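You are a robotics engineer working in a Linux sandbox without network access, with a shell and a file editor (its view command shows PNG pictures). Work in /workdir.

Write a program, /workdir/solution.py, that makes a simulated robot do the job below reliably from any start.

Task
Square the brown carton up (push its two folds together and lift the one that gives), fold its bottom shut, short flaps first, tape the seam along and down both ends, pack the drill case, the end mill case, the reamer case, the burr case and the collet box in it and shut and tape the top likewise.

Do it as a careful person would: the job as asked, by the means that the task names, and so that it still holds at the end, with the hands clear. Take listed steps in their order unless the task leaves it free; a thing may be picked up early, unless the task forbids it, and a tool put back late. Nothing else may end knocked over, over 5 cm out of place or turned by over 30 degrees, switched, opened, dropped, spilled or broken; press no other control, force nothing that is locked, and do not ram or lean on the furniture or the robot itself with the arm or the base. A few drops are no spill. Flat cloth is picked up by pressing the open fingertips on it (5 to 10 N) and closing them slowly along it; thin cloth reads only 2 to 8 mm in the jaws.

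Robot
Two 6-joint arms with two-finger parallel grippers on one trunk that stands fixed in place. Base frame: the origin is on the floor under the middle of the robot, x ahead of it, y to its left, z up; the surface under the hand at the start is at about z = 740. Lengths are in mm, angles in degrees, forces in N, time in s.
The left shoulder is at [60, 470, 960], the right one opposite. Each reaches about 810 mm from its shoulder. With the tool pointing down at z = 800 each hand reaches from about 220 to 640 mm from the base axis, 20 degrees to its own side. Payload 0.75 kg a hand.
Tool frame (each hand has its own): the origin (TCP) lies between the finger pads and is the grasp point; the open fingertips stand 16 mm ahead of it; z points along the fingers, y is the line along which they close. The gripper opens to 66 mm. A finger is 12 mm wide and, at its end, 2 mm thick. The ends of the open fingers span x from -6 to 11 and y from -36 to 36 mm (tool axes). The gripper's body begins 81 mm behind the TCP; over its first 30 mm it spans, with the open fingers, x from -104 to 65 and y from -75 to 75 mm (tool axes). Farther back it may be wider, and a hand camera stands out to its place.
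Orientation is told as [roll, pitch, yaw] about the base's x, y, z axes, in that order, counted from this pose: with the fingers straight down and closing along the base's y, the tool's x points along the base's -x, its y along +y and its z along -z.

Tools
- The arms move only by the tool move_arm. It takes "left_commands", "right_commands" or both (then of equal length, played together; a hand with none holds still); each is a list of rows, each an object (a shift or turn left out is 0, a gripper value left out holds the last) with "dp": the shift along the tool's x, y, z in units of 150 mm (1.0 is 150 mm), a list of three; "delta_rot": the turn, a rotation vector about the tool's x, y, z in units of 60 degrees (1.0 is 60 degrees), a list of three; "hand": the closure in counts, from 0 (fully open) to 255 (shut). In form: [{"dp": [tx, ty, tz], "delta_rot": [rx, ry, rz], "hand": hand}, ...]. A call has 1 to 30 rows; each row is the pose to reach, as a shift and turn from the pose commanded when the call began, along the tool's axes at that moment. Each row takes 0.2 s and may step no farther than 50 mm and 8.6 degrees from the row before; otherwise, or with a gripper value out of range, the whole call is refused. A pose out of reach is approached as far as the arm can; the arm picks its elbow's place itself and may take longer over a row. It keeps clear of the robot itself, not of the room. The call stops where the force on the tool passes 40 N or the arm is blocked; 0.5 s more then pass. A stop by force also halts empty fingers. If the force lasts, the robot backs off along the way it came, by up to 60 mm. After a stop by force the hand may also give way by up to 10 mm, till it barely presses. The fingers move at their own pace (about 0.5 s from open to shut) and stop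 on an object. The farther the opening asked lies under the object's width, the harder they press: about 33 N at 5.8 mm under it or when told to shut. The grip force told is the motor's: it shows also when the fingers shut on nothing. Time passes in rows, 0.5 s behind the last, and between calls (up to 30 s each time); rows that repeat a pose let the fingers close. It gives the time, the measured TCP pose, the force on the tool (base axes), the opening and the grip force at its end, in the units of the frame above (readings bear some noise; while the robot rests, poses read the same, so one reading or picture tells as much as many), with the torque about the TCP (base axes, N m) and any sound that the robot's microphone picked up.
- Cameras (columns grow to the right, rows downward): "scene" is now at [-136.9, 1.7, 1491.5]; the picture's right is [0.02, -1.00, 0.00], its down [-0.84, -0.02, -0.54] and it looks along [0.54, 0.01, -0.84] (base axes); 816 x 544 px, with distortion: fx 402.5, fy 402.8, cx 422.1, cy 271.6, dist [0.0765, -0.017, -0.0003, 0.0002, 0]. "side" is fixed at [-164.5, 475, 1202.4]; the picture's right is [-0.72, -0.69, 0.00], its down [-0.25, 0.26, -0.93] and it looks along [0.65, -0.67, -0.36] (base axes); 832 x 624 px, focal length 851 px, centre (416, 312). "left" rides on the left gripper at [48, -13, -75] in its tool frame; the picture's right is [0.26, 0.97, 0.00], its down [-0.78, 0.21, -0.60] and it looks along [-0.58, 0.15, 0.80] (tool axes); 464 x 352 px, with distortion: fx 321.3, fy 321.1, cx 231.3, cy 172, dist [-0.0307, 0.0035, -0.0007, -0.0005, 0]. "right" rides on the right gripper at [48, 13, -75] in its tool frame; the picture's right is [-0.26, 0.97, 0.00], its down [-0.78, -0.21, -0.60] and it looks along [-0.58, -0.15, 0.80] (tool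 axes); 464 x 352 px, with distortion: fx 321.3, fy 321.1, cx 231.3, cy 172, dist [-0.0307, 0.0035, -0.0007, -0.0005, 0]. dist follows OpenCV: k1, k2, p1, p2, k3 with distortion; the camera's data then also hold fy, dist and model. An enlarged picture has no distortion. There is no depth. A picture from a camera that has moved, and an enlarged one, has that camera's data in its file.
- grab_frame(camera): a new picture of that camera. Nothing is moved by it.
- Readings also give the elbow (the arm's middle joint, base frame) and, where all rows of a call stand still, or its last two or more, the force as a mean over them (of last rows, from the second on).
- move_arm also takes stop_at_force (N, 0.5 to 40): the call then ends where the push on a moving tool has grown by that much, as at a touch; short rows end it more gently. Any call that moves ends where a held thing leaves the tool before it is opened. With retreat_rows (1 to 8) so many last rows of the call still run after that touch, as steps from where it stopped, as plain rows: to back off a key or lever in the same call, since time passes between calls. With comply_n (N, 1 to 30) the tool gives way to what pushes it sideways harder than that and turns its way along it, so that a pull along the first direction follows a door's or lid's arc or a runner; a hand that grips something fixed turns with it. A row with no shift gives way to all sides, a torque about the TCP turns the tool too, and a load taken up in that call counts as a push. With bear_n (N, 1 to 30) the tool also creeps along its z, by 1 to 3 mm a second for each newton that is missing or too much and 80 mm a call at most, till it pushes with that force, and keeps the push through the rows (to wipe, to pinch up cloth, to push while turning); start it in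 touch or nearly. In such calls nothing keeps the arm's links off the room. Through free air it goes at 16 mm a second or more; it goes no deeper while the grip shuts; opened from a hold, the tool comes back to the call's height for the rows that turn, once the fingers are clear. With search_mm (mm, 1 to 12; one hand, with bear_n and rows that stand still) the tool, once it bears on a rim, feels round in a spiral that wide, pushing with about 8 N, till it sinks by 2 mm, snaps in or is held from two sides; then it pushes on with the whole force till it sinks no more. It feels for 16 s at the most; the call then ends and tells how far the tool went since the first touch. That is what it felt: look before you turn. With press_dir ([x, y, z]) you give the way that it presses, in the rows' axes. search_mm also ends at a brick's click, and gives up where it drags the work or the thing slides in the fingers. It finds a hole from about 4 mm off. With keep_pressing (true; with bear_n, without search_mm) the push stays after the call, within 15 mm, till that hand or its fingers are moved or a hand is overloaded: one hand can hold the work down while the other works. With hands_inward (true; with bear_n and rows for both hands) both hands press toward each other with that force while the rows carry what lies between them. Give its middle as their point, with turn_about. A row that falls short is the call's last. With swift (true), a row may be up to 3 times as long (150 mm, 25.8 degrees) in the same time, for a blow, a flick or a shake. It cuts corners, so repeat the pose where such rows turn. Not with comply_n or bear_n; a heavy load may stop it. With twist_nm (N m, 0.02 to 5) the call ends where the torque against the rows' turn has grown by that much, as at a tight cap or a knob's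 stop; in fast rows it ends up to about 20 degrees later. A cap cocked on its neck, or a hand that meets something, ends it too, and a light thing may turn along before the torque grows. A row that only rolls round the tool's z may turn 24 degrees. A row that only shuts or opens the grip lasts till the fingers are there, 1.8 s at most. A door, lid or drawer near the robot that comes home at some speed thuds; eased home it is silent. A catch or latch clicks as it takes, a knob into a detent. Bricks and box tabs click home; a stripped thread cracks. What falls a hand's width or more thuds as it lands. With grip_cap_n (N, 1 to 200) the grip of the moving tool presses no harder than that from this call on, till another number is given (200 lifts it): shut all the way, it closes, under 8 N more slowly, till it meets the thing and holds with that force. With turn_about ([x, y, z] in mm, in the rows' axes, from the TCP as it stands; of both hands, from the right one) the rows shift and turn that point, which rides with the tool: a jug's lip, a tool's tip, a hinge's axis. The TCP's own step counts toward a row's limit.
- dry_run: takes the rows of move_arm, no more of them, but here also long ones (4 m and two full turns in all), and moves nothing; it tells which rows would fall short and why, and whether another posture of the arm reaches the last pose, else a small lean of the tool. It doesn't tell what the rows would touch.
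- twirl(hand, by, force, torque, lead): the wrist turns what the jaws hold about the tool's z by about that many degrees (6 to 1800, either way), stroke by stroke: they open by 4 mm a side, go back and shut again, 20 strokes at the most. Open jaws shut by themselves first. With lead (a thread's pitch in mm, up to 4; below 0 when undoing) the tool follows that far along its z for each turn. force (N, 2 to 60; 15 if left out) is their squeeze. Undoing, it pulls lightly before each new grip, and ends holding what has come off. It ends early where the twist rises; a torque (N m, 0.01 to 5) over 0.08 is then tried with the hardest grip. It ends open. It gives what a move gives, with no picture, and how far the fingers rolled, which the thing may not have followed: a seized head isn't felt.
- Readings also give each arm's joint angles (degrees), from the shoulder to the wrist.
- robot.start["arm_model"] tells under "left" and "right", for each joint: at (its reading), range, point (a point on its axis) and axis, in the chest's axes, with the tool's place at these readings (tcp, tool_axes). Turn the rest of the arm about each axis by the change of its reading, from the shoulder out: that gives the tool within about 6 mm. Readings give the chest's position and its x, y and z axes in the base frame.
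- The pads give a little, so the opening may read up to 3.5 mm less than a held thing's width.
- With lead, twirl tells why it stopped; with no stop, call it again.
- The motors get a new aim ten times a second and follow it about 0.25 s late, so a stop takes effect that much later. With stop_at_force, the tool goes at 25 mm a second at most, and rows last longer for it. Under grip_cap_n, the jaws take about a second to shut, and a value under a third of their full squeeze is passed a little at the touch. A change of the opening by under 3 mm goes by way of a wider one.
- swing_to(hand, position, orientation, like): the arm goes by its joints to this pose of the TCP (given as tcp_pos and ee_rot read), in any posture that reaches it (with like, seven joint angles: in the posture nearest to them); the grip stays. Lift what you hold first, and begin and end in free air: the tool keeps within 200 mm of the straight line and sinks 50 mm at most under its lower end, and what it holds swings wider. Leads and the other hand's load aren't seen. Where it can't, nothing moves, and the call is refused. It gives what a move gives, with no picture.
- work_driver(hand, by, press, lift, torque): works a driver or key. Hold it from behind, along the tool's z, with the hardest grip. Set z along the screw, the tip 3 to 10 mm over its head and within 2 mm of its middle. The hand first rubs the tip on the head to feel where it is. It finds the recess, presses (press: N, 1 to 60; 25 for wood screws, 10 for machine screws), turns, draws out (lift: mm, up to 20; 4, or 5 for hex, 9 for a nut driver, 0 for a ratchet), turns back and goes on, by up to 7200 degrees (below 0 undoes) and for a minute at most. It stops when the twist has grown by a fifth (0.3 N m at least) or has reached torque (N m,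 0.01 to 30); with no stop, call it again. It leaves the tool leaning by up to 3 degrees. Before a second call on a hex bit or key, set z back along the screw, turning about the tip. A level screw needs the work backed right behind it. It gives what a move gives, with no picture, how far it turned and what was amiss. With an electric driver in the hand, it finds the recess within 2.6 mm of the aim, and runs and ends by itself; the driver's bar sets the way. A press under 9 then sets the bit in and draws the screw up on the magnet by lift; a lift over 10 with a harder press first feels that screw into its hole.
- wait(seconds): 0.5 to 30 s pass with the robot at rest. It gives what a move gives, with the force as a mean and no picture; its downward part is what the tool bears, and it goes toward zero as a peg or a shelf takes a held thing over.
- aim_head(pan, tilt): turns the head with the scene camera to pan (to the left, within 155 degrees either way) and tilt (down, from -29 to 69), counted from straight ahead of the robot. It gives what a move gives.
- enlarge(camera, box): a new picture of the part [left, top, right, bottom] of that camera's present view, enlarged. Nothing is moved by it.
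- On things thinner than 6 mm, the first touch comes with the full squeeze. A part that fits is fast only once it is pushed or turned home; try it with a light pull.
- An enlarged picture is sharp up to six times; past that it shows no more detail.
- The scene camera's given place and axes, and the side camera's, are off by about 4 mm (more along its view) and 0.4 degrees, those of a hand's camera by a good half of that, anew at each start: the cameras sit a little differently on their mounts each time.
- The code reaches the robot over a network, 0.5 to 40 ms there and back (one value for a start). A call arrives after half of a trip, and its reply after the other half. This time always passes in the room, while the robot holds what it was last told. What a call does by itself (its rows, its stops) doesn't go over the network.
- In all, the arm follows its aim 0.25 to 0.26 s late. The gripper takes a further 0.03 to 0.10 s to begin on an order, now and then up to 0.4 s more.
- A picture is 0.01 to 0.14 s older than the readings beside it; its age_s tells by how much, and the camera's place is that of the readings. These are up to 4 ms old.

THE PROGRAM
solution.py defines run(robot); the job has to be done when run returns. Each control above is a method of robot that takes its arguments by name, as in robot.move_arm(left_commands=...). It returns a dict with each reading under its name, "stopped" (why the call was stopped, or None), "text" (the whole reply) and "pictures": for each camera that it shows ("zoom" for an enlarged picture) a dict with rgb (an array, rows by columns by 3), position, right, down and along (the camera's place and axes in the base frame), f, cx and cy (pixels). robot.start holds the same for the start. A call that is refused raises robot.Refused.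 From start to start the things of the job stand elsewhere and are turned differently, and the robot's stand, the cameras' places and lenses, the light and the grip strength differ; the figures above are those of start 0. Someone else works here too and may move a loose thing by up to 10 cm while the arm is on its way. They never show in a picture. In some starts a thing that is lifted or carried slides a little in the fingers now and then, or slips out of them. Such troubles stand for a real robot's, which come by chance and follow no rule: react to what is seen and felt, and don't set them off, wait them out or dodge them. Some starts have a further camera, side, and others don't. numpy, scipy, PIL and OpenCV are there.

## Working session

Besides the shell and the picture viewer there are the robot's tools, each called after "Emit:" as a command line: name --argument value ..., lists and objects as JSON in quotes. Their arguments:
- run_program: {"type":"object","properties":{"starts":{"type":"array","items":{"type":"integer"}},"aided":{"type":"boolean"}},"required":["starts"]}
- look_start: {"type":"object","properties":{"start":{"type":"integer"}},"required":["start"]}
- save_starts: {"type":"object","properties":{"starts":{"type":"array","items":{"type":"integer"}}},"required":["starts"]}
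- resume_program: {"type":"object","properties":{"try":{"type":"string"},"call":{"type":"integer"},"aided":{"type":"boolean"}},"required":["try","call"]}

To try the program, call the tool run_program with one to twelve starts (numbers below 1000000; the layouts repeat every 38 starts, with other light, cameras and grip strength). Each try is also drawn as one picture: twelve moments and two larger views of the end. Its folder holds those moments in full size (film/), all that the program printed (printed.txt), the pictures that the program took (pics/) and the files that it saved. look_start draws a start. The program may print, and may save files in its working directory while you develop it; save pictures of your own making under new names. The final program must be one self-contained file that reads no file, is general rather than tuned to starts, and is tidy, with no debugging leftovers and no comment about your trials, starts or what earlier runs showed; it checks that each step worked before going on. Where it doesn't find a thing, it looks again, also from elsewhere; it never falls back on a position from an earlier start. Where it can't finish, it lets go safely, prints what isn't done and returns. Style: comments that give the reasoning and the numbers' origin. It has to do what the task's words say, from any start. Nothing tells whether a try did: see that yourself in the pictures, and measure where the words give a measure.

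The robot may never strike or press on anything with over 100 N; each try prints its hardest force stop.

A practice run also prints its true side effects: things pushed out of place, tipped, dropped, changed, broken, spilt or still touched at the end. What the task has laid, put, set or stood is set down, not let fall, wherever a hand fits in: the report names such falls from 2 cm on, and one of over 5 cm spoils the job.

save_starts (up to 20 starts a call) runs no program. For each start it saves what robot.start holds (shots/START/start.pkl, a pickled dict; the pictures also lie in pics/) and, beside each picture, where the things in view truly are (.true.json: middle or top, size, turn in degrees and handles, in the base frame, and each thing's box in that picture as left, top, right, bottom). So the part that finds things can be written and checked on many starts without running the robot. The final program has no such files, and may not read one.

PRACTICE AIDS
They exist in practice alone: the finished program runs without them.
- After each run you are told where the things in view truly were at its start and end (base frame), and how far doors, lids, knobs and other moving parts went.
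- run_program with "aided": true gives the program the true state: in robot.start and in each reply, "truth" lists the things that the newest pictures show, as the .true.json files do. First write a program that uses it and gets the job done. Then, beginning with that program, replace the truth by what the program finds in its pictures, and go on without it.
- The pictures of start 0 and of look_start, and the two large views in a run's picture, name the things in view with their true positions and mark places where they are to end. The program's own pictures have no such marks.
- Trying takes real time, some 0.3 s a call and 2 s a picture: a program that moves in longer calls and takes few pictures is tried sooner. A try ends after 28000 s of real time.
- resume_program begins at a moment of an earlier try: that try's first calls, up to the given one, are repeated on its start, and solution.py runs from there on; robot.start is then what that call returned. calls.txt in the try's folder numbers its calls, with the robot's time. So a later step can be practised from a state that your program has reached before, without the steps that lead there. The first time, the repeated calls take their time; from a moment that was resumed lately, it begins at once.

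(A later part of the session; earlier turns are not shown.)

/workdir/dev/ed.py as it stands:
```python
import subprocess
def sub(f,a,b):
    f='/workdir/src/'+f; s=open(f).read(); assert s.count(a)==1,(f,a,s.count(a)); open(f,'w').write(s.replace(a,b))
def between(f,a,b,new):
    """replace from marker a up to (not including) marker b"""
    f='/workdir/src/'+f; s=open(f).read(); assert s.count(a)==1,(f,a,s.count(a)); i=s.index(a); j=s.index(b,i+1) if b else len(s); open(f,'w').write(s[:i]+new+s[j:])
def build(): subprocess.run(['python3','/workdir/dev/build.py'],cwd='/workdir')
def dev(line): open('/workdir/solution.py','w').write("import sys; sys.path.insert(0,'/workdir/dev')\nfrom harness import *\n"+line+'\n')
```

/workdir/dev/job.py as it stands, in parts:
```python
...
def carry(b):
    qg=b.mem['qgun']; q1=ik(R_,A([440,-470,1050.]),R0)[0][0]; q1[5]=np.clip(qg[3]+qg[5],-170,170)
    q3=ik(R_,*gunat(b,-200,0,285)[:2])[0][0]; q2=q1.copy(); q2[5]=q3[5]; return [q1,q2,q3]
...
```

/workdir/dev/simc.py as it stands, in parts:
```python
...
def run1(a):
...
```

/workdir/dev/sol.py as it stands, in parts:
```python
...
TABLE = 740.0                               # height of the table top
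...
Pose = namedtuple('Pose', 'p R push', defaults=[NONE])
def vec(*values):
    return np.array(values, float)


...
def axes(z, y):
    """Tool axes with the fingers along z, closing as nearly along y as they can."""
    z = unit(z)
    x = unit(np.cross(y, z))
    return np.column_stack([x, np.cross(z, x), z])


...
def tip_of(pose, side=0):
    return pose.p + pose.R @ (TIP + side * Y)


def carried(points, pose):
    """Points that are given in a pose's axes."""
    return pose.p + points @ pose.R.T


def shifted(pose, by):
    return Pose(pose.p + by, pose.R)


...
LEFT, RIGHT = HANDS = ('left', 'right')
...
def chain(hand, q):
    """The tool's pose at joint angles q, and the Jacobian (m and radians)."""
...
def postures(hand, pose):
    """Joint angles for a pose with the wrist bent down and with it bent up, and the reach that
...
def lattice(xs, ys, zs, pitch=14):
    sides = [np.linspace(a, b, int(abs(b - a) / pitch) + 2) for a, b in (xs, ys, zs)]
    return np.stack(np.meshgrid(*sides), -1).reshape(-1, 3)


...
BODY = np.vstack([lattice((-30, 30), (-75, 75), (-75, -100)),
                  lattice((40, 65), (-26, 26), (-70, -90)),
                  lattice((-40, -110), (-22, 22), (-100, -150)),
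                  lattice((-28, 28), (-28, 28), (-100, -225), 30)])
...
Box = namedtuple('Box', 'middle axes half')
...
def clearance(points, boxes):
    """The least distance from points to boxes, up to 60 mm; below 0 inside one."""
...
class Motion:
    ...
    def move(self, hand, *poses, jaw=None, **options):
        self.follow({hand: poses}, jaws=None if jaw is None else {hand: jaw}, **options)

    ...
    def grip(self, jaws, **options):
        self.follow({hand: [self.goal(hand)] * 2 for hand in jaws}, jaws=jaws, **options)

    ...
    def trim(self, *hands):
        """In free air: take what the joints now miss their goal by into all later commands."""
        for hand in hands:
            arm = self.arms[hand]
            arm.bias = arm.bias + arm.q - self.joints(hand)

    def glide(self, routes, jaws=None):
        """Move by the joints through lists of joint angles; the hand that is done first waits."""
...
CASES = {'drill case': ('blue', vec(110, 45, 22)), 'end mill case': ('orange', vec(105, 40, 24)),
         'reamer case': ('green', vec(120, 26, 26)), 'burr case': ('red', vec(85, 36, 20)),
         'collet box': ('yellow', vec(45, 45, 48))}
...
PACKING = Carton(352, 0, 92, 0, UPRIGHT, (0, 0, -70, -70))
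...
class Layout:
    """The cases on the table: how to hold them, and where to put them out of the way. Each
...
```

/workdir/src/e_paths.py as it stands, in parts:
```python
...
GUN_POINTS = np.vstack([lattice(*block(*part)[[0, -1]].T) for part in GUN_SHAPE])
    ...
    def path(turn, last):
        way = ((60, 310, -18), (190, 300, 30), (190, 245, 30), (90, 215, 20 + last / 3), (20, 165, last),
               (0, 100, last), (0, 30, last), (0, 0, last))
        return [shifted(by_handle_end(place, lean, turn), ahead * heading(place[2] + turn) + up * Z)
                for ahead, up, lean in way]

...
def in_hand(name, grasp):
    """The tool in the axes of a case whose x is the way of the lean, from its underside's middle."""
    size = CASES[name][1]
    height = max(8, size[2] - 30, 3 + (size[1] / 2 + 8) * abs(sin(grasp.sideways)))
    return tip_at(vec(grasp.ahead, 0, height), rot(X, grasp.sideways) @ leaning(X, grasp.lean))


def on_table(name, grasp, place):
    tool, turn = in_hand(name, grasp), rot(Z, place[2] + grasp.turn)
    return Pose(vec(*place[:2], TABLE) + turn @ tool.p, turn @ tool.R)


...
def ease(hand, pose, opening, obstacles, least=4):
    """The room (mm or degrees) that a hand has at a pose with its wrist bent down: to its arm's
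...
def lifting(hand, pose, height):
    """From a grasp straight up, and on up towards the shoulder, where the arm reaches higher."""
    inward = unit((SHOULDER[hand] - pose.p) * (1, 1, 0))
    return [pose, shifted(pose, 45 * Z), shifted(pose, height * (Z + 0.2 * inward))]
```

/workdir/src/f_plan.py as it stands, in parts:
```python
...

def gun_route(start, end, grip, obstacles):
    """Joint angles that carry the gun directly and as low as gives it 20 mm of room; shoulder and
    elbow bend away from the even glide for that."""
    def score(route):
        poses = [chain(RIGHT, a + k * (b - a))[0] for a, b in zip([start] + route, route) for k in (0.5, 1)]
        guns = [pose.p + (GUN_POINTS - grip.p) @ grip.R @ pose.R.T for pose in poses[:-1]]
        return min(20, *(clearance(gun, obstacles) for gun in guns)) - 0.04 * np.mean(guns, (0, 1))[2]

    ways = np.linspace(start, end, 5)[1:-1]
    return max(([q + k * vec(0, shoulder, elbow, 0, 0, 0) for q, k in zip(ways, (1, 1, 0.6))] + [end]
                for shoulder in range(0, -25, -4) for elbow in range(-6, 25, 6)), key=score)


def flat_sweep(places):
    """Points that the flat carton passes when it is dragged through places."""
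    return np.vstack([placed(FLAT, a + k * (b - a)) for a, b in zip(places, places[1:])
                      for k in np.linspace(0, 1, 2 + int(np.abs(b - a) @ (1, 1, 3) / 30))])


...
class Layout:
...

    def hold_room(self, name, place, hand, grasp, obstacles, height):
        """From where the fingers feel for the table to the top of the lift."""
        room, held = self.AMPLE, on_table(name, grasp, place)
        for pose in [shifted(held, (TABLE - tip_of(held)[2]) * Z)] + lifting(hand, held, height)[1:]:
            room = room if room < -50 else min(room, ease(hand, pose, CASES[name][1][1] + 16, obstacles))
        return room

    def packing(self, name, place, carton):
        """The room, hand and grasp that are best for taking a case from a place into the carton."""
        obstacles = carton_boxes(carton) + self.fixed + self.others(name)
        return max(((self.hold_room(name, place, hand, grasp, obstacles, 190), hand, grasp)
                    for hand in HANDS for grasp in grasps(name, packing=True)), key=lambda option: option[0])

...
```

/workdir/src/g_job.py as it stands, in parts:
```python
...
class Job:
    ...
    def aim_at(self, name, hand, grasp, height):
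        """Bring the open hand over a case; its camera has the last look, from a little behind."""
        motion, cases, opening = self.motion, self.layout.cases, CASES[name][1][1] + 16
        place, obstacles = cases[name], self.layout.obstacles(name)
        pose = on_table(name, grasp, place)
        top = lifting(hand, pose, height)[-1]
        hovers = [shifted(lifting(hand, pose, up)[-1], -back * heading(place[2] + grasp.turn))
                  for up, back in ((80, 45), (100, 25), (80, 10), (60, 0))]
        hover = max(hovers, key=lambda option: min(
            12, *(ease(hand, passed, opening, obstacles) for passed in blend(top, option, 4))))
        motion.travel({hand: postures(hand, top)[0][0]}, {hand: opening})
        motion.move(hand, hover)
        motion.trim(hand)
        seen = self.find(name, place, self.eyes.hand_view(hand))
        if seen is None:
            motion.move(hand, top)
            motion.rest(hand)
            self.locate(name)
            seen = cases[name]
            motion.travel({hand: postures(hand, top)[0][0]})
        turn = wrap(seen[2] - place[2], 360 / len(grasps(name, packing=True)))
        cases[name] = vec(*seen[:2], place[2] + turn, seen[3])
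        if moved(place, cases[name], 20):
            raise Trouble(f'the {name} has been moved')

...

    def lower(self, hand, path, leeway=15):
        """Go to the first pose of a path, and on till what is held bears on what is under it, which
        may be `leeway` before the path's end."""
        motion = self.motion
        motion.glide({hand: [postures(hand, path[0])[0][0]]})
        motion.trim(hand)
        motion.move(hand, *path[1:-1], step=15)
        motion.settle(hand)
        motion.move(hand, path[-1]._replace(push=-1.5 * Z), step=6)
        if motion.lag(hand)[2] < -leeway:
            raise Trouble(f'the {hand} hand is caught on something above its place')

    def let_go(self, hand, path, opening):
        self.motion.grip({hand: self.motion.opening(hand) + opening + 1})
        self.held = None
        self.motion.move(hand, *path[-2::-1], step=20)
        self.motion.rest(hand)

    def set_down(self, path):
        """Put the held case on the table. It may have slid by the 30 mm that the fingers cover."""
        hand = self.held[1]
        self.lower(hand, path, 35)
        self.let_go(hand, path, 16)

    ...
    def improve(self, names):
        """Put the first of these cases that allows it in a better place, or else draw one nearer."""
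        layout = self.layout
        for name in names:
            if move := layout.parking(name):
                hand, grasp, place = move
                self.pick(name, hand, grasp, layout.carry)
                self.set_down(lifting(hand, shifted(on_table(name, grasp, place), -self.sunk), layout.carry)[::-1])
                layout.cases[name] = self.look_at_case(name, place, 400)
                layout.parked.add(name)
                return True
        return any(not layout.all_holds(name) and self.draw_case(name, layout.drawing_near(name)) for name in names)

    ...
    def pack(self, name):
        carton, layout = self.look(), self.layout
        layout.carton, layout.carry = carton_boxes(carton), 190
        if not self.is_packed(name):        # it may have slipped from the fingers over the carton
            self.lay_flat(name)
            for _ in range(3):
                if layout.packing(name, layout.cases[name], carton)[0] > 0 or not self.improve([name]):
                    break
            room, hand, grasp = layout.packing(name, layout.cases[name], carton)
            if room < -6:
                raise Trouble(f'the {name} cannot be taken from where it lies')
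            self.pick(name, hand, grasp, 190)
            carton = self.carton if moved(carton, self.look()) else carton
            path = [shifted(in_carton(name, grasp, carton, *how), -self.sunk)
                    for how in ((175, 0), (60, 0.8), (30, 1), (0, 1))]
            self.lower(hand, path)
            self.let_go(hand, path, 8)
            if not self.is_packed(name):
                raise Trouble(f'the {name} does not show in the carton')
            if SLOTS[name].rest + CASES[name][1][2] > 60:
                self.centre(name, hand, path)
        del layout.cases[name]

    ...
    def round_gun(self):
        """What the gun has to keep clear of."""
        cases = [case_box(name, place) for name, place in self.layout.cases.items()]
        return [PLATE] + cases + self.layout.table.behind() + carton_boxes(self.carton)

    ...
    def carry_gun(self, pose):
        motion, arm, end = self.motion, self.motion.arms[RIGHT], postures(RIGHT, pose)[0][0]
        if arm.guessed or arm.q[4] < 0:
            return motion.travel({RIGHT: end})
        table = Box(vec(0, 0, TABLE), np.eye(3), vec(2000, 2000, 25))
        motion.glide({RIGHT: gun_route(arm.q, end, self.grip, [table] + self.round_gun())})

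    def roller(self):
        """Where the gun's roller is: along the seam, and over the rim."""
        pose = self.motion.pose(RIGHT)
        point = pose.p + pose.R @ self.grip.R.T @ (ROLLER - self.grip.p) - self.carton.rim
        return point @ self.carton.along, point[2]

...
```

```bash
cd /workdir/dev; mkdir -p ../bak/113; cp ../src/*.py ../bak/113/; cat hv.py; python3 hv.py 113; wc -l simc1.txt; grep -c ^ok simc1.txt; grep -A4 ^FAIL simc1.txt | grep -v "^ok" | cut -c1-220 | head -70
```

```text
"""hv.py RUN...: the tape checks' pictures"""
from tv import *
ims=[]
for d in sorted(sum((glob.glob(f'/workdir/runs/{a}*') for a in sys.argv[1:]),[])):
    from PIL import Image
    F=sorted(glob.glob(d+'/pics/*_zoom.json'),key=lambda f:int(f.split('/')[-1].split('_')[0])); J=[json.load(open(f)) for f in F]
    pos=[np.array(j['position']) for j in J]
    idx=[i for i,p in enumerate(pos) if p[0]>300 and p[2]<1150 and -400<p[1]<-150 and abs(np.array(J[i]['along'])@heading(138)-.0)>0 and np.array(J[i]['along'])@heading(130)>.4]
    idx=[i for i in idx if np.linalg.norm(pos[i][:2]-vec(520,-240))<90][-2:]
    for i in idx:
        for k in (i-1,i):
            im=np.array(Image.open(F[k][:-4]+'png').convert('RGB')); im=cv2.resize(im,(360,260),interpolation=cv2.INTER_AREA); cv2.putText(im,d.split('start')[-1]+':'+F[k].split('/')[-1][:4],(4,18),0,.6,(255,0,255),2); ims.append(im)
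sheet(ims,4)
320 simc1.txt
221
```

View /workdir/view/s.png

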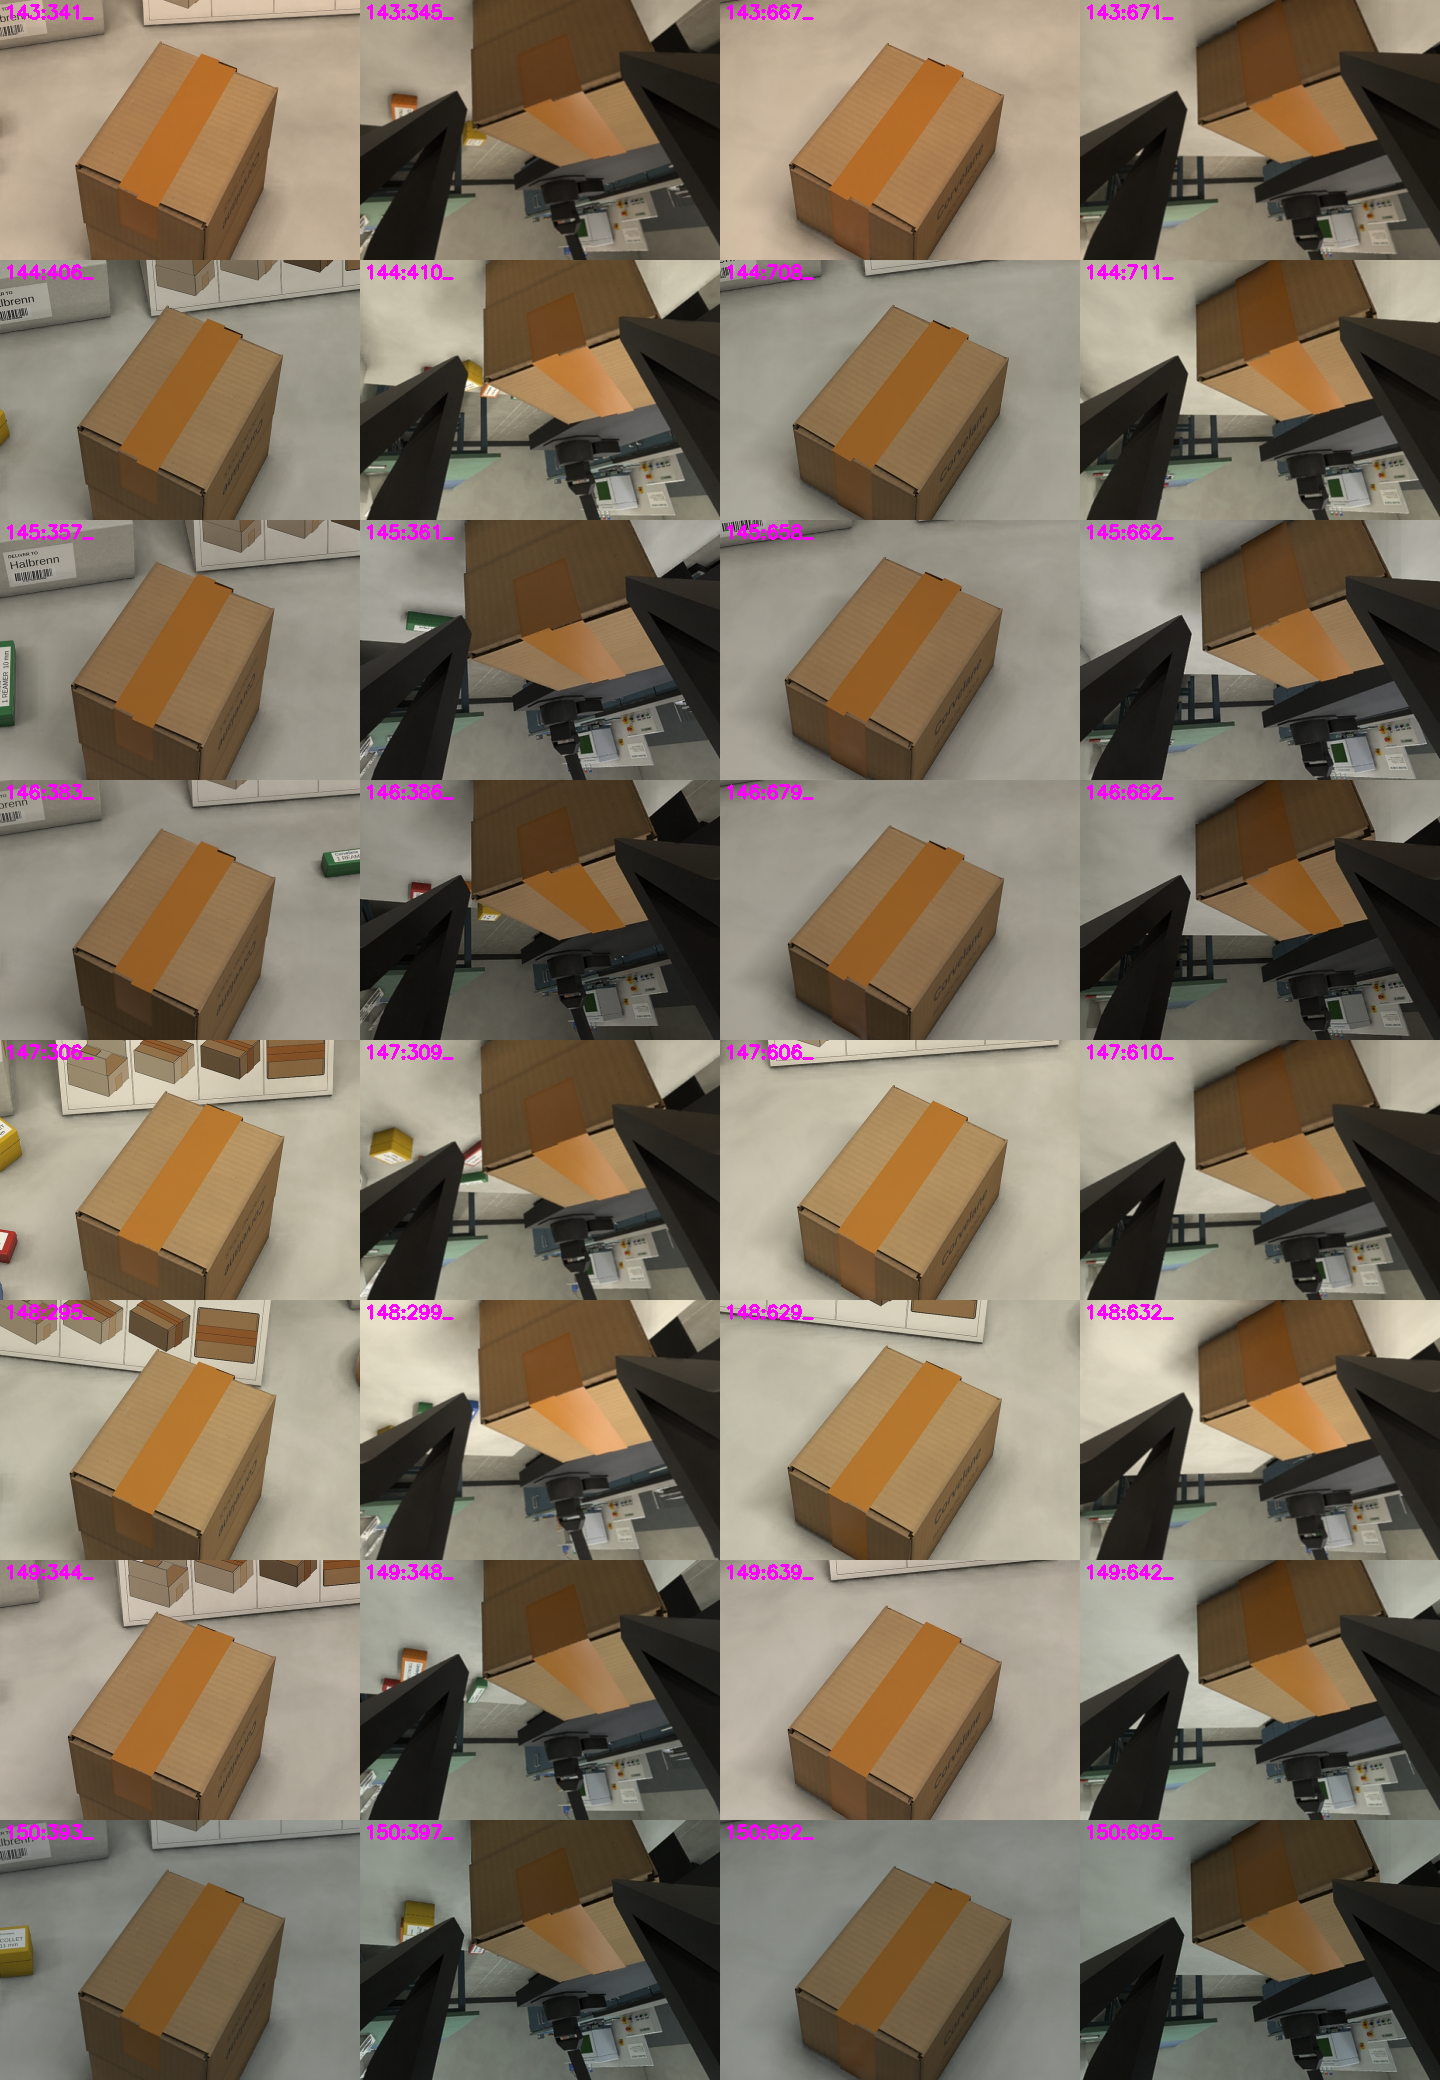

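```bash
cd /workdir/dev; grep -c ^ok simc1.txt; grep -c ^FAIL simc1.txt; grep -E "^      [^B]" simc1.txt | sed -E 's/[-0-9.]+//g' | sort | uniq -c; grep -o "[a-z-]*=-\?[0-9]*@[^ ]*" simc1.txt | sed -E 's/@[a-z]*:?/ /' | python3 -c "
import sys,collections
d=collections.defaultdict(list)
for l in sys.stdin:
    a=l.split(); k,v=a[0].split('='); d[k,' '.join(a[1:])[-24:]].append(int(v))
for k,v in sorted(d.items()): print(k,sorted(v))"; grep DRAW simc1.txt | cut -c1-200; grep -B1 -E "=-(1[0-9]|[2-9][0-9])@" simc1.txt | cut -c1-200 | head -60
```

```text
223
0
('case-carton', 'pack>improve>pick') [-2, -2, -2, -1, -1]
('case-carton', 'pack>lower>glide') [-1, 0]
('case-carton', 'pack>pick') [-2, -2, -2, -2, -1, -1, 0]
('case-case', '') [-2, -1, 0]
('case-case', 'ove>set_down>lower>glide') [-13, -13, -13, -12, -12, -10, -6, -4, -3, -2, -1]
('case-fixed', 'ove>set_down>lower>glide') [-15, -15, -15, -15, -15, -15, -15, -14, -14, -14, -14, -12, -11, -5, -5, -4, -4, -4, -1]
('hand-carton', '') [-2]
('hand-carton', 'clear_table>improve>pick') [-3]
('hand-carton', 'pack>improve>pick') [-2, -2, -2, -2]
('hand-carton', 'pack>pick') [-2, -2, -2, -2, -2, -2, -2, -2, -2, -2, -2, -2, -2, -2, -2, -2, -2, -2, -2, -1, -1, -1, -1, -1, -1, -1, -1, 0]
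('hand-case', '') [-1]
('hand-case', 'clear_table>improve>pick') [-2]
('hand-case', 'e>improve><genexpr>>draw') [-2]
('hand-case', 'ove>set_down>let_go>grip') [-2, -1, 0]
('hand-case', 'pack>improve>pick') [-4, -1]
('hand-case', 'pack>pick') [-4, -2, -2, -1, -1, -1, 0, 0]
('hand-fixed', '') [-5, -5, -4, -3]
('hand-fixed', 'clear_table>improve>pick') [-3, -2, -1]
('hand-fixed', 'ove>set_down>lower>glide') [-15, -15, -15, -15, -15, -14, -14, -14, -13, -13, -13, -13, -12, -10, -10, -10, -8, -8, -8, -7, -6, -5, -4, -4, -4, -3, -2, -2, -2, -2, -1, -1]
('reach', 'pack>improve>pick') [0]
ok   072_start39 101 15s eL>560,248 cL>556,162 bL>486,266 dL>409,246 DRAW rl rR>574,-639 | dL>box MOVED e 619,207,-93 eL>411,251 eL>box rR>box bL>box cL>box
ok   102_start113 137 11s bL>561,221 eL>335,222 dL>575,128 MOVED r 644,-4,158 DRAW rl rL>401,2 rR>395,-582 | dL>box eL>box rR>box bL>box cL>box
ok   072_start39 201 11s MOVED e 373,230,157 cL>591,280 bL>544,192 dL>483,281 DRAW rl rR>576,-642 | dL>box eL>box rR>box bL>box cL>box
ok   110_start134 220 8s bL>578,372 rL>499,340 | dL>box eL>box rL>box MOVED b 631,319,-96 DRAW bl bL>box cL>box
ok   072_start39 301 15s MOVED e 292,96,161 cL>592,281 eL>560,187 bL>501,267 dL>426,249 DRAW rl rR>573,-636 | dL>box eL>box rR>box bL>box cL>box
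ok   072_start39 401 14s eL>563,250 bL>486,264 dL>408,247 DRAW rl rR>572,-641 | dL>box eL>box MOVED r 539,-708,89 rR>box bL>box cL>box
ok   072_start39 0 12s eL>562,251 cL>560,160 bL>483,264 dL>410,220 rR>575,-641 | dL>box eL>box rR>box bL>box cL>box
      BAD hand-fixed=-3@ream:table>improve>set_down>lower>glide case-fixed=-14@ream:table>improve>set_down>lower>glide
--
ok   082_start46 0 12s eL>559,207 bL>484,219 cL>410,233 rL>320,205 dR>560,-758 | dR>box eL>box rL>box bL>box cL>box
      BAD case-case=-10@coll:table>improve>set_down>lower>glide
--
ok   077_start53 0 12s cL>592,191 eL>305,190 bL>500,173 rR>575,-714 dR>485,-758 | dR>box eL>box rR>box bL>box cL>box
      BAD hand-fixed=-15@ream:table>improve>set_down>lower>glide
ok   075_start54 0 12s eL>482,265 bL>409,280 dL>334,266 rL>559,250 | dL>box eL>box rL>box bL>box cL>box
      BAD case-case=-12@burr:table>improve>set_down>lower>glide
--
ok   112_start142 0 11s eL>544,162 bL>289,175 cL>469,188 dR>589,-610 rR>483,-579 | dR>box eL>box rR>box bL>box cL>box
      BAD hand-fixed=-10@dril:table>improve>set_down>lower>glide
--
ok   100_start106 0 7s bL>561,222 eL>409,206 dR>559,-761 rL>334,204 | dR>box eL>box rL>box bL>box cL>box
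      BAD hand-fixed=-2@dril:table>improve>set_down>lower>glide case-fixed=-15@dril:table>improve>set_down>lower>glide
--
ok   072_start39 101 15s eL>560,248 cL>556,162 bL>486,266 dL>409,246 DRAW rl rR>574,-639 | dL>box MOVED e 619,207,-93 eL>411,251 eL>box rR>box bL>box cL>box
      BAD hand-fixed=-12@ream:table>improve>set_down>lower>glide case-fixed=-15@ream:table>improve>set_down>lower>glide
--
ok   072_start45 107 8s cL>589,279 bL>546,187 rL>512,339 | MOVED d 470,287,1 dL>470,248 dL>box eL>481,251 eL>box rL>box bL>box cL>box
      BAD hand-case=-1@dril:pack>improve>pick hand-fixed=-13@coll:table>improve>set_down>lower>glide
--
ok   077_start53 115 11s cL>590,191 eL>304,189 MOVED b 438,46,0 bL>500,173 rR>572,-715 dR>468,-758 | dR>box eL>box rR>box bL>box cL>box
      BAD hand-fixed=-14@ream:table>improve>set_down>lower>glide
ok   075_start54 116 11s MOVED e 440,58,19 eL>484,262 bL>408,280 dL>331,269 rL>560,251 | dL>box eL>box rL>box bL>box cL>box
      BAD case-case=-13@burr:table>improve>set_down>lower>glide
--
ok   112_start142 128 10s eL>547,160 bL>289,172 cL>456,187 dR>585,-611 rR>544,-520 | dR>box eL>box rR>box MOVED b 387,160,-97 bL>box cL>box
      BAD hand-case=-4@burr:pack>pick hand-fixed=-15@ream:table>improve>set_down>lower>glide case-fixed=-12@ream:table>improve>set_down>lower>glide
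--
ok   100_start106 130 5s MOVED b 429,209,132 eL>559,206 dR>559,-760 rL>338,204 | dR>box eL>box rL>box bL>box cL>box
      BAD hand-fixed=-1@dril:table>improve>set_down>lower>glide case-fixed=-15@dril:table>improve>set_down>lower>glide
--
ok   072_start39 201 11s MOVED e 373,230,157 cL>591,280 bL>544,192 dL>483,281 DRAW rl rR>576,-642 | dL>box eL>box rR>box bL>box cL>box
      BAD hand-fixed=-13@ream:table>improve>set_down>lower>glide case-fixed=-15@ream:table>improve>set_down>lower>glide
--
ok   072_start45 207 8s cL>586,280 bL>545,192 rL>500,338 | MOVED d 467,287,2 dL>471,232 dL>box eL>box rL>box bL>box cL>box
      BAD hand-fixed=-13@coll:table>improve>set_down>lower>glide
--
ok   077_start53 215 11s MOVED c 413,154,152 cL>589,187 eL>303,187 bL>502,177 rR>575,-718 dR>486,-758 | dR>box eL>box rR>box bL>box cL>box
      BAD hand-fixed=-14@ream:table>improve>set_down>lower>glide
ok   075_start54 216 10s eL>486,265 bL>409,281 dL>336,234 rL>556,249 | dL>box eL>box rL>box bL>box MOVED c 421,196,122 cL>box
      BAD case-case=-13@burr:table>improve>set_down>lower>glide
--
ok   112_start142 228 10s eL>543,158 MOVED b 467,137,103 bL>291,177 cL>467,193 dR>590,-608 rR>485,-580 | dR>box eL>box rR>box bL>box cL>box
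      BAD hand-fixed=-10@dril:table>improve>set_down>lower>glide
--
ok   100_start106 230 7s bL>558,223 eL>420,204 dR>558,-761 rL>352,205 | dR>box eL>box MOVED r 278,213,-92 rL>box bL>box cL>box
      BAD hand-fixed=-2@dril:table>improve>set_down>lower>glide case-fixed=-14@dril:table>improve>set_down>lower>glide
--
ok   072_start39 301 15s MOVED e 292,96,161 cL>592,281 eL>560,187 bL>501,267 dL>426,249 DRAW rl rR>573,-636 | dL>box eL>box rR>box bL>box cL>box
      BAD hand-fixed=-10@ream:table>improve>set_down>lower>glide case-fixed=-15@ream:table>improve>set_down>lower>glide
--
ok   077_start53 315 14s cL>593,188 eL>304,188 MOVED b 395,-52,-13 bL>516,174 rR>574,-716 dR>467,-762 | dR>box eL>box rR>box bL>box cL>box
      BAD hand-fixed=-15@ream:table>improve>set_down>lower>glide
ok   075_start54 316 14s eL>485,266 bL>409,280 MOVED d 357,78,156 dL>335,265 rL>559,252 | dL>box eL>box rL>box bL>box cL>box
      BAD case-case=-12@burr:table>improve>set_down>lower>glide
--
ok   112_start142 328 12s eL>543,161 bL>288,173 cL>453,186 dR>589,-610 rR>545,-518 | dR>box MOVED e 622,161,-87 eL>545,155 eL>box rR>box bL>box cL>box
```

```bash
cd /workdir/dev; grep -B1 -E "carton=-[0-9]@" simc1.txt | grep -v "^--" | paste - - | sed -E 's/ +/ /g; s/hand-fixed[^ ]*//; s/case-fixed[^ ]*//' | cut -c4-260
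```

```text
110_start114 0 8s bL>557,220 eL>379,221 dL>289,203 rL>514,129 | dL>box eL>box rL>box bL>box cL>box	 BAD hand-carton=-2@ream:pack>pick
082_start41 0 6s eL>587,400 rL>589,264 | dL>box eL>box rL>box bL>box cL>box	 BAD case-carton=-1@dril:pack>lower>glide
082_start47 0 12s bL>547,188 cL>439,190 eL>336,190 dR>290,-669 rR>400,-1 rL>512,130 | dR>box eL>box rL>box bL>box cL>box	 BAD hand-carton=-2@ream:pack>pick
101_start107 0 11s cL>590,187 eL>290,190 dL>411,190 bR>290,-609 rL>514,113 | dL>box eL>box rL>box bR>box cL>box	 BAD hand-carton=-2@ream:pack>pick case-carton=-0@ream:pack>pick
102_start109 0 6s eL>572,370 cL>590,249 dL>545,158 | dL>box eL>box rL>box bL>box cL>box	 BAD hand-carton=-1@burr:pack>pick
110_start114 100 11s bL>559,217 eL>377,218 rL>305,201 dL>557,101 | dL>box eL>box rL>box MOVED b 586,141,-83 bL>559,217 bL>box cL>box	 BAD hand-carton=-2@dril:pack>pick
082_start47 109 11s bL>544,189 cL>441,190 eL>334,191 dR>291,-668 rR>399,-1 rL>514,129 | dR>box eL>box MOVED r 597,118,-192 rL>336,190 rL>box bL>box cL>box	 BAD hand-carton=-2@ream:pack>pick
101_start107 131 10s cL>590,189 eL>291,185 dL>409,189 bR>292,-610 MOVED r 373,-17,14 rL>515,114 | dL>box eL>box rL>box bR>box cL>box	 BAD hand-carton=-2@ream:pack>pick
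102_start112 136 11s eL>575,223 rL>499,208 bL>427,218 dL>349,206 MOVED c 412,-142,30 cL>586,113 | dL>box eL>box rL>box bL>box cL>box	 BAD hand-carton=-2@coll:pack>pick
110_start114 200 8s bL>562,219 eL>382,219 rL>305,202 dL>571,129 | MOVED d 501,101,3 dL>box eL>box rL>box bL>box cL>box	 BAD hand-carton=-2@dril:pack>pick case-carton=-2@dril:pack>pick
082_start47 209 10s bL>541,191 cL>442,191 eL>333,190 dR>292,-669 rR>401,1 rL>517,129 | dR>box eL>box rL>box MOVED b 622,164,170 bL>545,189 bL>box cL>box	 BAD hand-carton=-2@ream:pack>pick
109_start126 212 9s MOVED d 401,174,161 dL>543,158 eL>438,206 cL>467,126 rR>391,-609 bR>576,-522 | dL>box eL>box rR>box bR>box cL>box	 BAD case-carton=-1@coll:pack>pick
109_start128 214 8s cL>482,249 dL>393,207 eL>306,218 bL>512,97 | dL>box eL>box rL>box bL>502,175 bL>box cL>box	 BAD hand-carton=-2@burr:pack>improve>pick case-carton=-1@burr:pack>improve>pick
110_start131 217 12s rL>559,203 bL>483,216 eL>398,206 cL>589,113 dL>315,205 | dL>box eL>box rL>box MOVED b 486,122,-99 bL>563,219 bL>box cL>box	 BAD hand-carton=-0@coll:pack>pick case-carton=-2@burr:pack>improve>pick
112_start136 222 6s dL>302,187 cL>484,386 | dL>box eL>box MOVED r 519,85,-8 rL>box bL>box cL>box	 BAD hand-carton=-2@ream:pack>pick case-carton=-2@ream:pack>pick
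101_start107 231 12s cL>589,193 eL>292,189 dL>412,190 bR>290,-613 rL>513,116 | dL>box MOVED e 372,202,-170 eL>box rL>box bR>box cL>box	 BAD hand-carton=-2@ream:pack>pick
102_start109 233 7s eL>572,371 cL>586,250 dL>395,190 | MOVED d 313,199,-103 dL>box eL>box rL>box bL>box cL>box	 BAD hand-carton=-1@burr:pack>pick
102_start113 237 10s bL>559,219 eL>335,217 dL>560,102 rR>392,-579 | dL>box eL>box rR>box MOVED b 488,183,-83 bL>558,222 bL>box cL>box	 BAD hand-carton=-1@dril:pack>pick
110_start114 300 10s bL>561,219 eL>383,220 MOVED d 404,21,30 dL>301,203 rL>558,132 | dL>box eL>box rL>box bL>box cL>box	 BAD hand-carton=-1@ream:pack>pick
082_start41 303 5s eL>593,401 rL>590,276 | dL>box eL>box MOVED r 509,302,-95 rL>box bL>box cL>box	 BAD case-carton=-0@dril:pack>lower>glide
082_start47 309 12s bL>546,187 cL>444,193 eL>333,189 dR>287,-672 MOVED r 647,-112,56 rR>401,1 rL>515,127 | dR>box eL>box rL>box bL>box cL>box	 BAD hand-carton=-2@ream:pack>pick
101_start107 331 13s cL>588,190 eL>293,188 MOVED d 404,34,151 dL>412,189 bR>288,-609 rL>512,118 | dL>box eL>box rL>box bR>box cL>box	 BAD hand-carton=-2@ream:pack>pick
102_start109 333 5s MOVED e 291,236,11 cL>593,396 dL>575,309 | dL>box eL>box rL>box bL>box cL>box	 BAD hand-carton=-1@burr:pack>pick 
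110_start114 400 12s bL>558,216 eL>377,219 dL>289,203 rL>516,131 | dL>box eL>box rL>box MOVED b 581,149,-96 bL>551,217 bL>box cL>box	 BAD hand-carton=-2@ream:pack>pick reach=-0@burr:pack>improve>pick
072_start39 401 14s eL>563,250 bL>486,264 dL>408,247 DRAW rl rR>572,-641 | dL>box eL>box MOVED r 539,-708,89 rR>box bL>box cL>box	 BAD hand-case=-2@ream:clear_table>improve><genexpr>>draw hand-carton=-2@coll:pack>pick  
082_start47 409 11s bL>546,187 cL>438,190 eL>334,190 MOVED d 455,-133,23 dR>288,-667 rR>403,1 rL>514,130 | dR>box eL>box rL>box bL>box cL>box	 BAD hand-carton=-2@ream:pack>pick
109_start128 414 11s cL>530,250 rL>471,176 dL>396,207 eL>306,218 bL>515,99 | dL>box eL>box rL>box bL>499,171 bL>box MOVED c 448,201,-83 cL>box	 BAD hand-carton=-2@burr:pack>improve>pick case-carton=-2@burr:pack>improve>pick
110_start133 419 6s rL>349,252 eL>486,297 dR>574,-728 | dR>box eL>box rL>box MOVED b 416,258,2 bL>box cL>box	 BAD hand-carton=-1@burr:pack>pick
110_start135 421 10s eL>560,341 dL>517,216 bL>480,371 rL>437,247 | MOVED d 503,124,-77 dL>529,161 dL>box eL>box rL>box bL>box cL>box	 BAD  :table>improve>set_down>lower>glide case-carton=-2@dril:pack>improve>pick
101_start107 431 9s cL>589,190 eL>289,186 dL>409,191 bR>288,-613 rL>517,110 | dL>box eL>box rL>box MOVED b 287,-522,-87 bR>box cL>box	 BAD hand-carton=-2@ream:pack>pick case-carton=-2@ream:pack>pick
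110_start114 500 8s MOVED b 523,75,38 eL>572,221 bL>382,215 dL>305,204 rL>514,131 | dL>box eL>box rL>box bL>box cL>box	 BAD hand-carton=-1@ream:pack>pick
072_start40 502 6s bL>574,280 cL>590,402 rL>510,352 | dL>box MOVED e 432,195,14 eL>box rL>box bL>box cL>box	 BAD hand-carton=-2@end :withdraw>back_out
082_start47 509 11s bL>546,189 MOVED c 414,38,89 cL>442,191 eL>336,187 dR>288,-670 rR>399,1 rL>515,127 | dR>box eL>box rL>box bL>box cL>box	 BAD hand-carton=-1@ream:pack>pick
112_start127 513 7s rL>589,297 eL>527,220 bL>453,311 dL>379,305 | dL>box eL>box rL>box bL>box MOVED c 624,93,83 cL>592,340 cL>box	 BAD hand-carton=-2@coll:pack>improve>pick
109_start128 514 9s MOVED c 512,109,170 cL>484,251 dL>392,202 eL>303,220 bL>517,100 | dL>box eL>box rL>box bL>box cL>box	 BAD hand-carton=-2@burr:pack>pick case-case=-1@end :table>improve>set_down>lower>glide case-carton=-2@burr:pack>pick
110_start131 517 11s MOVED r 392,205,22 bL>560,217 eL>290,203 cL>544,144 dR>593,-698 | dR>box eL>box rL>box bL>box cL>box	 BAD hand-carton=-3@dril:clear_table>improve>pick
112_start136 522 6s dL>468,247 cL>498,384 | dL>box eL>box MOVED r 536,86,7 rL>572,352 rL>box bL>box cL>box	 BAD hand-carton=-2@ream:pack>improve>pick case-carton=-1@ream:pack>improve>pick
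101_start107 531 14s eL>289,190 cL>590,188 dL>411,188 bR>288,-606 MOVED r 338,-16,0 rL>516,114 | dL>408,191 dL>box eL>box rL>box bR>box cL>box	 BAD hand-carton=-2@ream:pack>pick case-carton=-1@ream:pack>pick
102_start111 535 9s eL>575,208 cL>503,263 dL>406,312 rL>349,231 | dL>box MOVED e 653,175,-82 eL>558,172 eL>box rL>box bL>box cL>box	 BAD hand-carton=-1@ream:clear_table>improve>pick 
102_start112 536 11s eL>574,218 rL>500,205 bL>422,220 dL>334,201 cL>589,112 | dL>box eL>box rL>box bL>box MOVED c 604,21,52 cL>588,248 cL>box	 BAD hand-carton=-2@coll:pack>improve>pick
```

```bash
cd /workdir/dev; pkill -f simc.py; python3 - <<'EOF'
from ed import *
between('f_plan.py','def gun_route(','def flat_sweep','''def carrying(hand, start, end, points, obstacles):
    """Joint angles that carry points, given in the tool's axes, directly and as low as gives them
    20 mm of room; shoulder and elbow bend away from the even glide for that."""
    def score(route):
        passed = [carried(points, chain(hand, a + k * (b - a))[0])
                  for a, b in zip([start] + route, route) for k in (0.5, 1)][:-1]
        return min(20, *(clearance(load, obstacles) for load in passed)) - 0.04 * np.mean(passed, (0, 1))[2]

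    ways = np.linspace(start, end, 5)[1:-1]
    return max(([q + k * vec(0, shoulder, elbow, 0, 0, 0) for q, k in zip(ways, (1, 1, 0.6))] + [end]
                for shoulder in range(0, -25, -4) for elbow in range(-6, 25, 6)), key=score)


def layer(height):
    """An obstacle that stands for all that lies on the table, up to a height."""
    return Box(vec(0, 0, TABLE), np.eye(3), vec(2000, 2000, height))


''')
between('g_job.py','''        table = Box(vec(0, 0, TABLE), np.eye(3), vec(2000, 2000, 25))''','    def roller','''        points = (GUN_POINTS - self.grip.p) @ self.grip.R
        motion.glide({RIGHT: carrying(RIGHT, arm.q, end, points, [layer(25)] + self.round_gun())})

''')
between('g_job.py','    def lower(self','        motion.trim(hand)\n        motion.move(hand, *path[1:-1]','''    def carry(self, name, hand, grasp, pose):
        """Take a case over the other things, but no higher, in case it slips."""
        motion, layout = self.motion, self.layout
        obstacles = [layer(layout.carry - 40)] + layout.obstacles(name)
        motion.glide({hand: carrying(hand, motion.arms[hand].q, postures(hand, pose)[0][0],
                                     np.vstack([BODY, load_points(name, grasp)]), obstacles)})

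    def lower(self, hand, path, leeway=15):
        """From the first pose of a path, go on till what is held bears on what is under it, which
        may be `leeway` before the path's end."""
        motion = self.motion
''')
sub('g_job.py','''                self.set_down(lifting(hand, shifted(on_table(name, grasp, place), -self.sunk), layout.carry)[::-1])
''','''                path = lifting(hand, shifted(on_table(name, grasp, place), -self.sunk), layout.carry)[::-1]
                self.carry(name, hand, grasp, path[0])
                self.set_down(path)
''')
sub('g_job.py','''            self.lower(hand, path)
            self.let_go(hand, path, 8)
''','''            self.carry(name, hand, grasp, path[0])
            self.lower(hand, path)
            self.let_go(hand, path, 8)
''')
sub('e_paths.py','''def on_table(name, grasp, place):''','''def load_points(name, grasp):
    """Points of a held case in the tool's axes."""
    tool, (length, width, height) = in_hand(name, grasp), CASES[name][1]
    return (lattice((-length / 2, length / 2), (-width / 2, width / 2), (0, height), 20) - tool.p) @ tool.R


def on_table(name, grasp, place):''')
between('f_plan.py','    def hold_room(','    def packing(','''    def hold_room(self, name, place, hand, grasp, obstacles, height):
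        """From where the fingers feel for the table to the top of the lift, in steps of 40 mm."""
        low, raised, top = lifting(hand, on_table(name, grasp, place), height)
        opening, load = CASES[name][1][1] + 16, load_points(name, grasp)
        room = min(self.AMPLE, ease(hand, shifted(low, (TABLE - tip_of(low)[2]) * Z), opening, obstacles))
        for point in np.linspace(top.p, raised.p, round(height / 40)):
            pose = Pose(point, low.R)
            if room > -50:
                room = min(room, ease(hand, pose, opening, obstacles), clearance(carried(load, pose), obstacles))
        return room

''')
build()
EOF
cat > sc.sh <<'EOF'
f=$1; grep -c ^ok $f; grep -c ^FAIL $f; grep -A3 ^FAIL $f | grep -v "^ok" | cut -c1-200; grep -E "^      [^B]" $f | sed -E 's/[-0-9.]+//g' | sort | uniq -c; grep -o "[a-z-]*=-\?[0-9]*@[a-z ]\{0,4\}:[^ ]*" $f | sed -E 's/@[a-z ]*:?/ /' | python3 -c "
import sys,collections
d=collections.defaultdict(list)
for l in sys.stdin:
    a=l.split(); k,v=a[0].split('='); d[k,' '.join(a[1:])[-24:]].append(int(v))
for k,v in sorted(d.items()): print(k,sorted(v))"; grep -c DRAW $f
EOF
export OMP_NUM_THREADS=1 OPENBLAS_NUM_THREADS=1; time timeout 560 python3 simc.py 0 1 > simc2.txt 2>&1; bash sc.sh simc2.txt
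```

```text
76
0
('hand-carton', 'clear_table>improve>pick') [-1]
('hand-carton', 'pack>pick') [-2, -2, -2, -2, -2, -1, -1]
('hand-case', 'clear_table>improve>pick') [-2]
('hand-case', 'pack>improve>pick') [-1]
('hand-case', 'pack>pick') [-4, -2, -1, -1, -1]
('hand-fixed', 'clear_table>improve>pick') [-3, -3, -2]
2
real	8m36.606s
user	16m59.981s
sys	0m0.803s
```

```bash
cd /workdir/dev; grep -B1 -E "BAD" simc2.txt | grep -v "^--" | paste - - | sed -E 's/ +/ /g' | cut -c4-260; cat > t61.py <<'EOF'
from simc import *
import simc
old=Layout.packing
def pk(self,name,place,carton):
    r=old(self,name,place,carton)
    if carton is not PACKING: print('  packing',name,place,'%.1f'%r[0],r[1],tuple(r[2]),'nominal %.1f'%old(self,name,place,PACKING)[0],file=sys.stderr)
    return r
Layout.packing=pk
print(run1((sys.argv[1],int(sys.argv[2]))))
EOF
python3 t61.py 110_start114 0; python3 t61.py 102_start109 0
```

```text
110_start114 0 13s bL>557,220 eL>379,221 dL>289,203 rL>514,129 | dL>box eL>box rL>box bL>box cL>box	 BAD hand-carton=-2@ream:pack>pick
072_start39 0 14s eL>562,251 cL>560,160 bL>483,264 dL>410,220 rR>575,-641 | dL>box eL>box rR>box bL>box cL>box	 BAD hand-fixed=-2@ream:clear_table>improve>pick
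082_start47 0 17s bL>547,188 cL>439,190 eL>336,190 dR>290,-669 rR>400,-1 rL>512,130 | dR>box eL>box rL>box bL>box cL>box	 BAD hand-carton=-2@ream:pack>pick
112_start140 0 8s dL>587,311 cL>514,340 bL>438,295 | dL>box eL>box rL>box bL>box cL>box	 BAD hand-case=-2@dril:pack>pick
101_start105 0 11s rL>502,206 cL>439,234 dL>349,203 bR>425,-759 | dL>box eL>box rL>box bR>box cL>box	 BAD hand-case=-1@ream:pack>pick
101_start107 0 17s cL>590,187 eL>290,190 dL>411,190 bR>290,-609 rL>484,161 | dL>box eL>box rL>box bR>box cL>box	 BAD hand-carton=-1@ream:pack>pick
102_start109 0 8s eL>572,370 cL>590,249 dL>545,158 | dL>box eL>box rL>box bL>box cL>box	 BAD hand-carton=-1@burr:pack>pick
102_start111 0 19s eL>572,205 cL>499,264 dL>410,308 rL>349,234 | dL>box eL>box rL>box bL>box cL>box	 BAD hand-carton=-1@ream:clear_table>improve>pick hand-fixed=-3@ream:clear_table>improve>pick
110_start114 100 16s bL>559,217 eL>377,218 rL>305,201 dL>557,101 | dL>box eL>box rL>box MOVED b 586,141,-83 bL>559,217 bL>box cL>box	 BAD hand-carton=-2@dril:pack>pick
072_start45 107 16s cL>589,279 bL>546,187 rL>512,339 | MOVED d 470,287,1 dL>470,248 dL>box eL>481,251 eL>box rL>box bL>box cL>box	 BAD hand-case=-1@dril:pack>improve>pick
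082_start47 109 16s bL>544,189 cL>441,190 eL>334,191 dR>291,-668 rR>399,-1 rL>514,129 | dR>box eL>box MOVED r 597,118,-192 rL>336,190 rL>box bL>box cL>box	 BAD hand-carton=-2@ream:pack>pick
109_start126 112 17s MOVED d 419,149,172 dL>548,157 eL>435,204 cL>468,141 rR>396,-613 bR>576,-520 | dL>box eL>box rR>box bR>box cL>box	 BAD hand-case=-1@end :pack>pick
110_start133 119 10s bL>485,281 rL>421,234 eL>352,264 dR>570,-729 | dR>box eL>box MOVED r 345,257,-84 rL>box bL>box cL>box	 BAD hand-case=-2@ream:clear_table>improve>pick
112_start142 128 16s eL>547,160 bL>289,172 cL>456,187 dR>585,-611 rR>544,-520 | dR>box eL>box rR>box MOVED b 387,160,-97 bL>box cL>box	 BAD hand-case=-4@burr:pack>pick
101_start105 129 14s rL>500,206 cL>438,230 dL>349,204 bR>424,-757 | dL>box eL>box MOVED r 568,141,-88 rL>545,172 rL>box bR>box cL>box	 BAD hand-case=-1@ream:pack>pick
102_start111 135 11s eL>580,204 cL>501,250 dL>427,306 MOVED r 541,122,170 rL>363,237 | dL>box eL>box rL>box bL>box cL>box	 BAD hand-fixed=-3@ream:clear_table>improve>pick
102_start112 136 23s eL>575,223 rL>499,208 bL>427,218 dL>349,206 MOVED c 412,-142,30 cL>586,113 | dL>box eL>box rL>box bL>box cL>box	 BAD hand-carton=-2@coll:pack>pick
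ok   110_start114 0 14s bL>557,220 eL>379,221 dL>289,203 rL>514,129 | dL>box eL>box rL>box bL>box cL>box
      BAD hand-carton=-2@ream:pack>pick
ok   102_start109 0 8s eL>572,370 cL>590,249 dL>545,158 | dL>box eL>box rL>box bL>box cL>box
      BAD hand-carton=-1@burr:pack>pick  packing drill case [290.4 204.6 -90.1   0. ] 12.0 left (180, 18, 0, 26) nominal 12.0
  packing drill case [290.4 204.6 -90.1   0. ] 12.0 left (180, 18, 0, 26) nominal 12.0
  packing end mill case [379.  221.7 -89.2   0. ] 12.0 left (0, 18, 0, 26) nominal 12.0
  packing end mill case [379.  221.7 -89.2   0. ] 12.0 left (0, 18, 0, 26) nominal 12.0
  packing reamer case [516.  131.3 177.9   0. ] 4.5 left (180, 12, 0, 24) nominal 5.5
  packing reamer case [516.  131.3 177.9   0. ] 4.5 left (180, 12, 0, 24) nominal 5.5
  packing burr case [561.4 221.3 -90.    0. ] 12.0 left (0, 6, 0, 22) nominal 12.0
  packing burr case [561.4 221.3 -90.    0. ] 12.0 left (0, 6, 0, 22) nominal 12.0
  packing collet box [471.2 209.4  98.3   0. ] 12.0 left (0, 18, 0, 0) nominal 12.0
  packing collet box [471.2 209.4  98.3   0. ] 12.0 left (0, 18, 0, 0) nominal 12.0
  packing drill case [549.4 162.3  90.5   0. ] 9.7 left (180, 18, 0, 26) nominal 9.7
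  packing drill case [549.4 162.3  90.5   0. ] 9.7 left (180, 18, 0, 26) nominal 9.7
  packing end mill case [573.1 371.2 -88.6   0. ] 12.0 left (0, 18, 0, 26) nominal 12.0
  packing end mill case [573.1 371.2 -88.6   0. ] 12.0 left (0, 18, 0, 26) nominal 12.0
  packing reamer case [466.2 311.5  31.9   0. ] 12.0 left (0, 12, 0, 24) nominal 12.0
  packing reamer case [466.2 311.5  31.9   0. ] 12.0 left (0, 12, 0, 24) nominal 12.0
  packing burr case [470.  168.1  70.4   0. ] 11.2 left (0, 6, 0, 22) nominal 12.0
  packing burr case [470.  168.1  70.4   0. ] 11.2 left (0, 6, 0, 22) nominal 12.0
  packing collet box [594.4 249.5  90.4   0. ] 12.0 left (270, 18, 0, 0) nominal 12.0
  packing collet box [594.4 249.5  90.4   0. ] 12.0 left (270, 18, 0, 0) nominal 12.0
```

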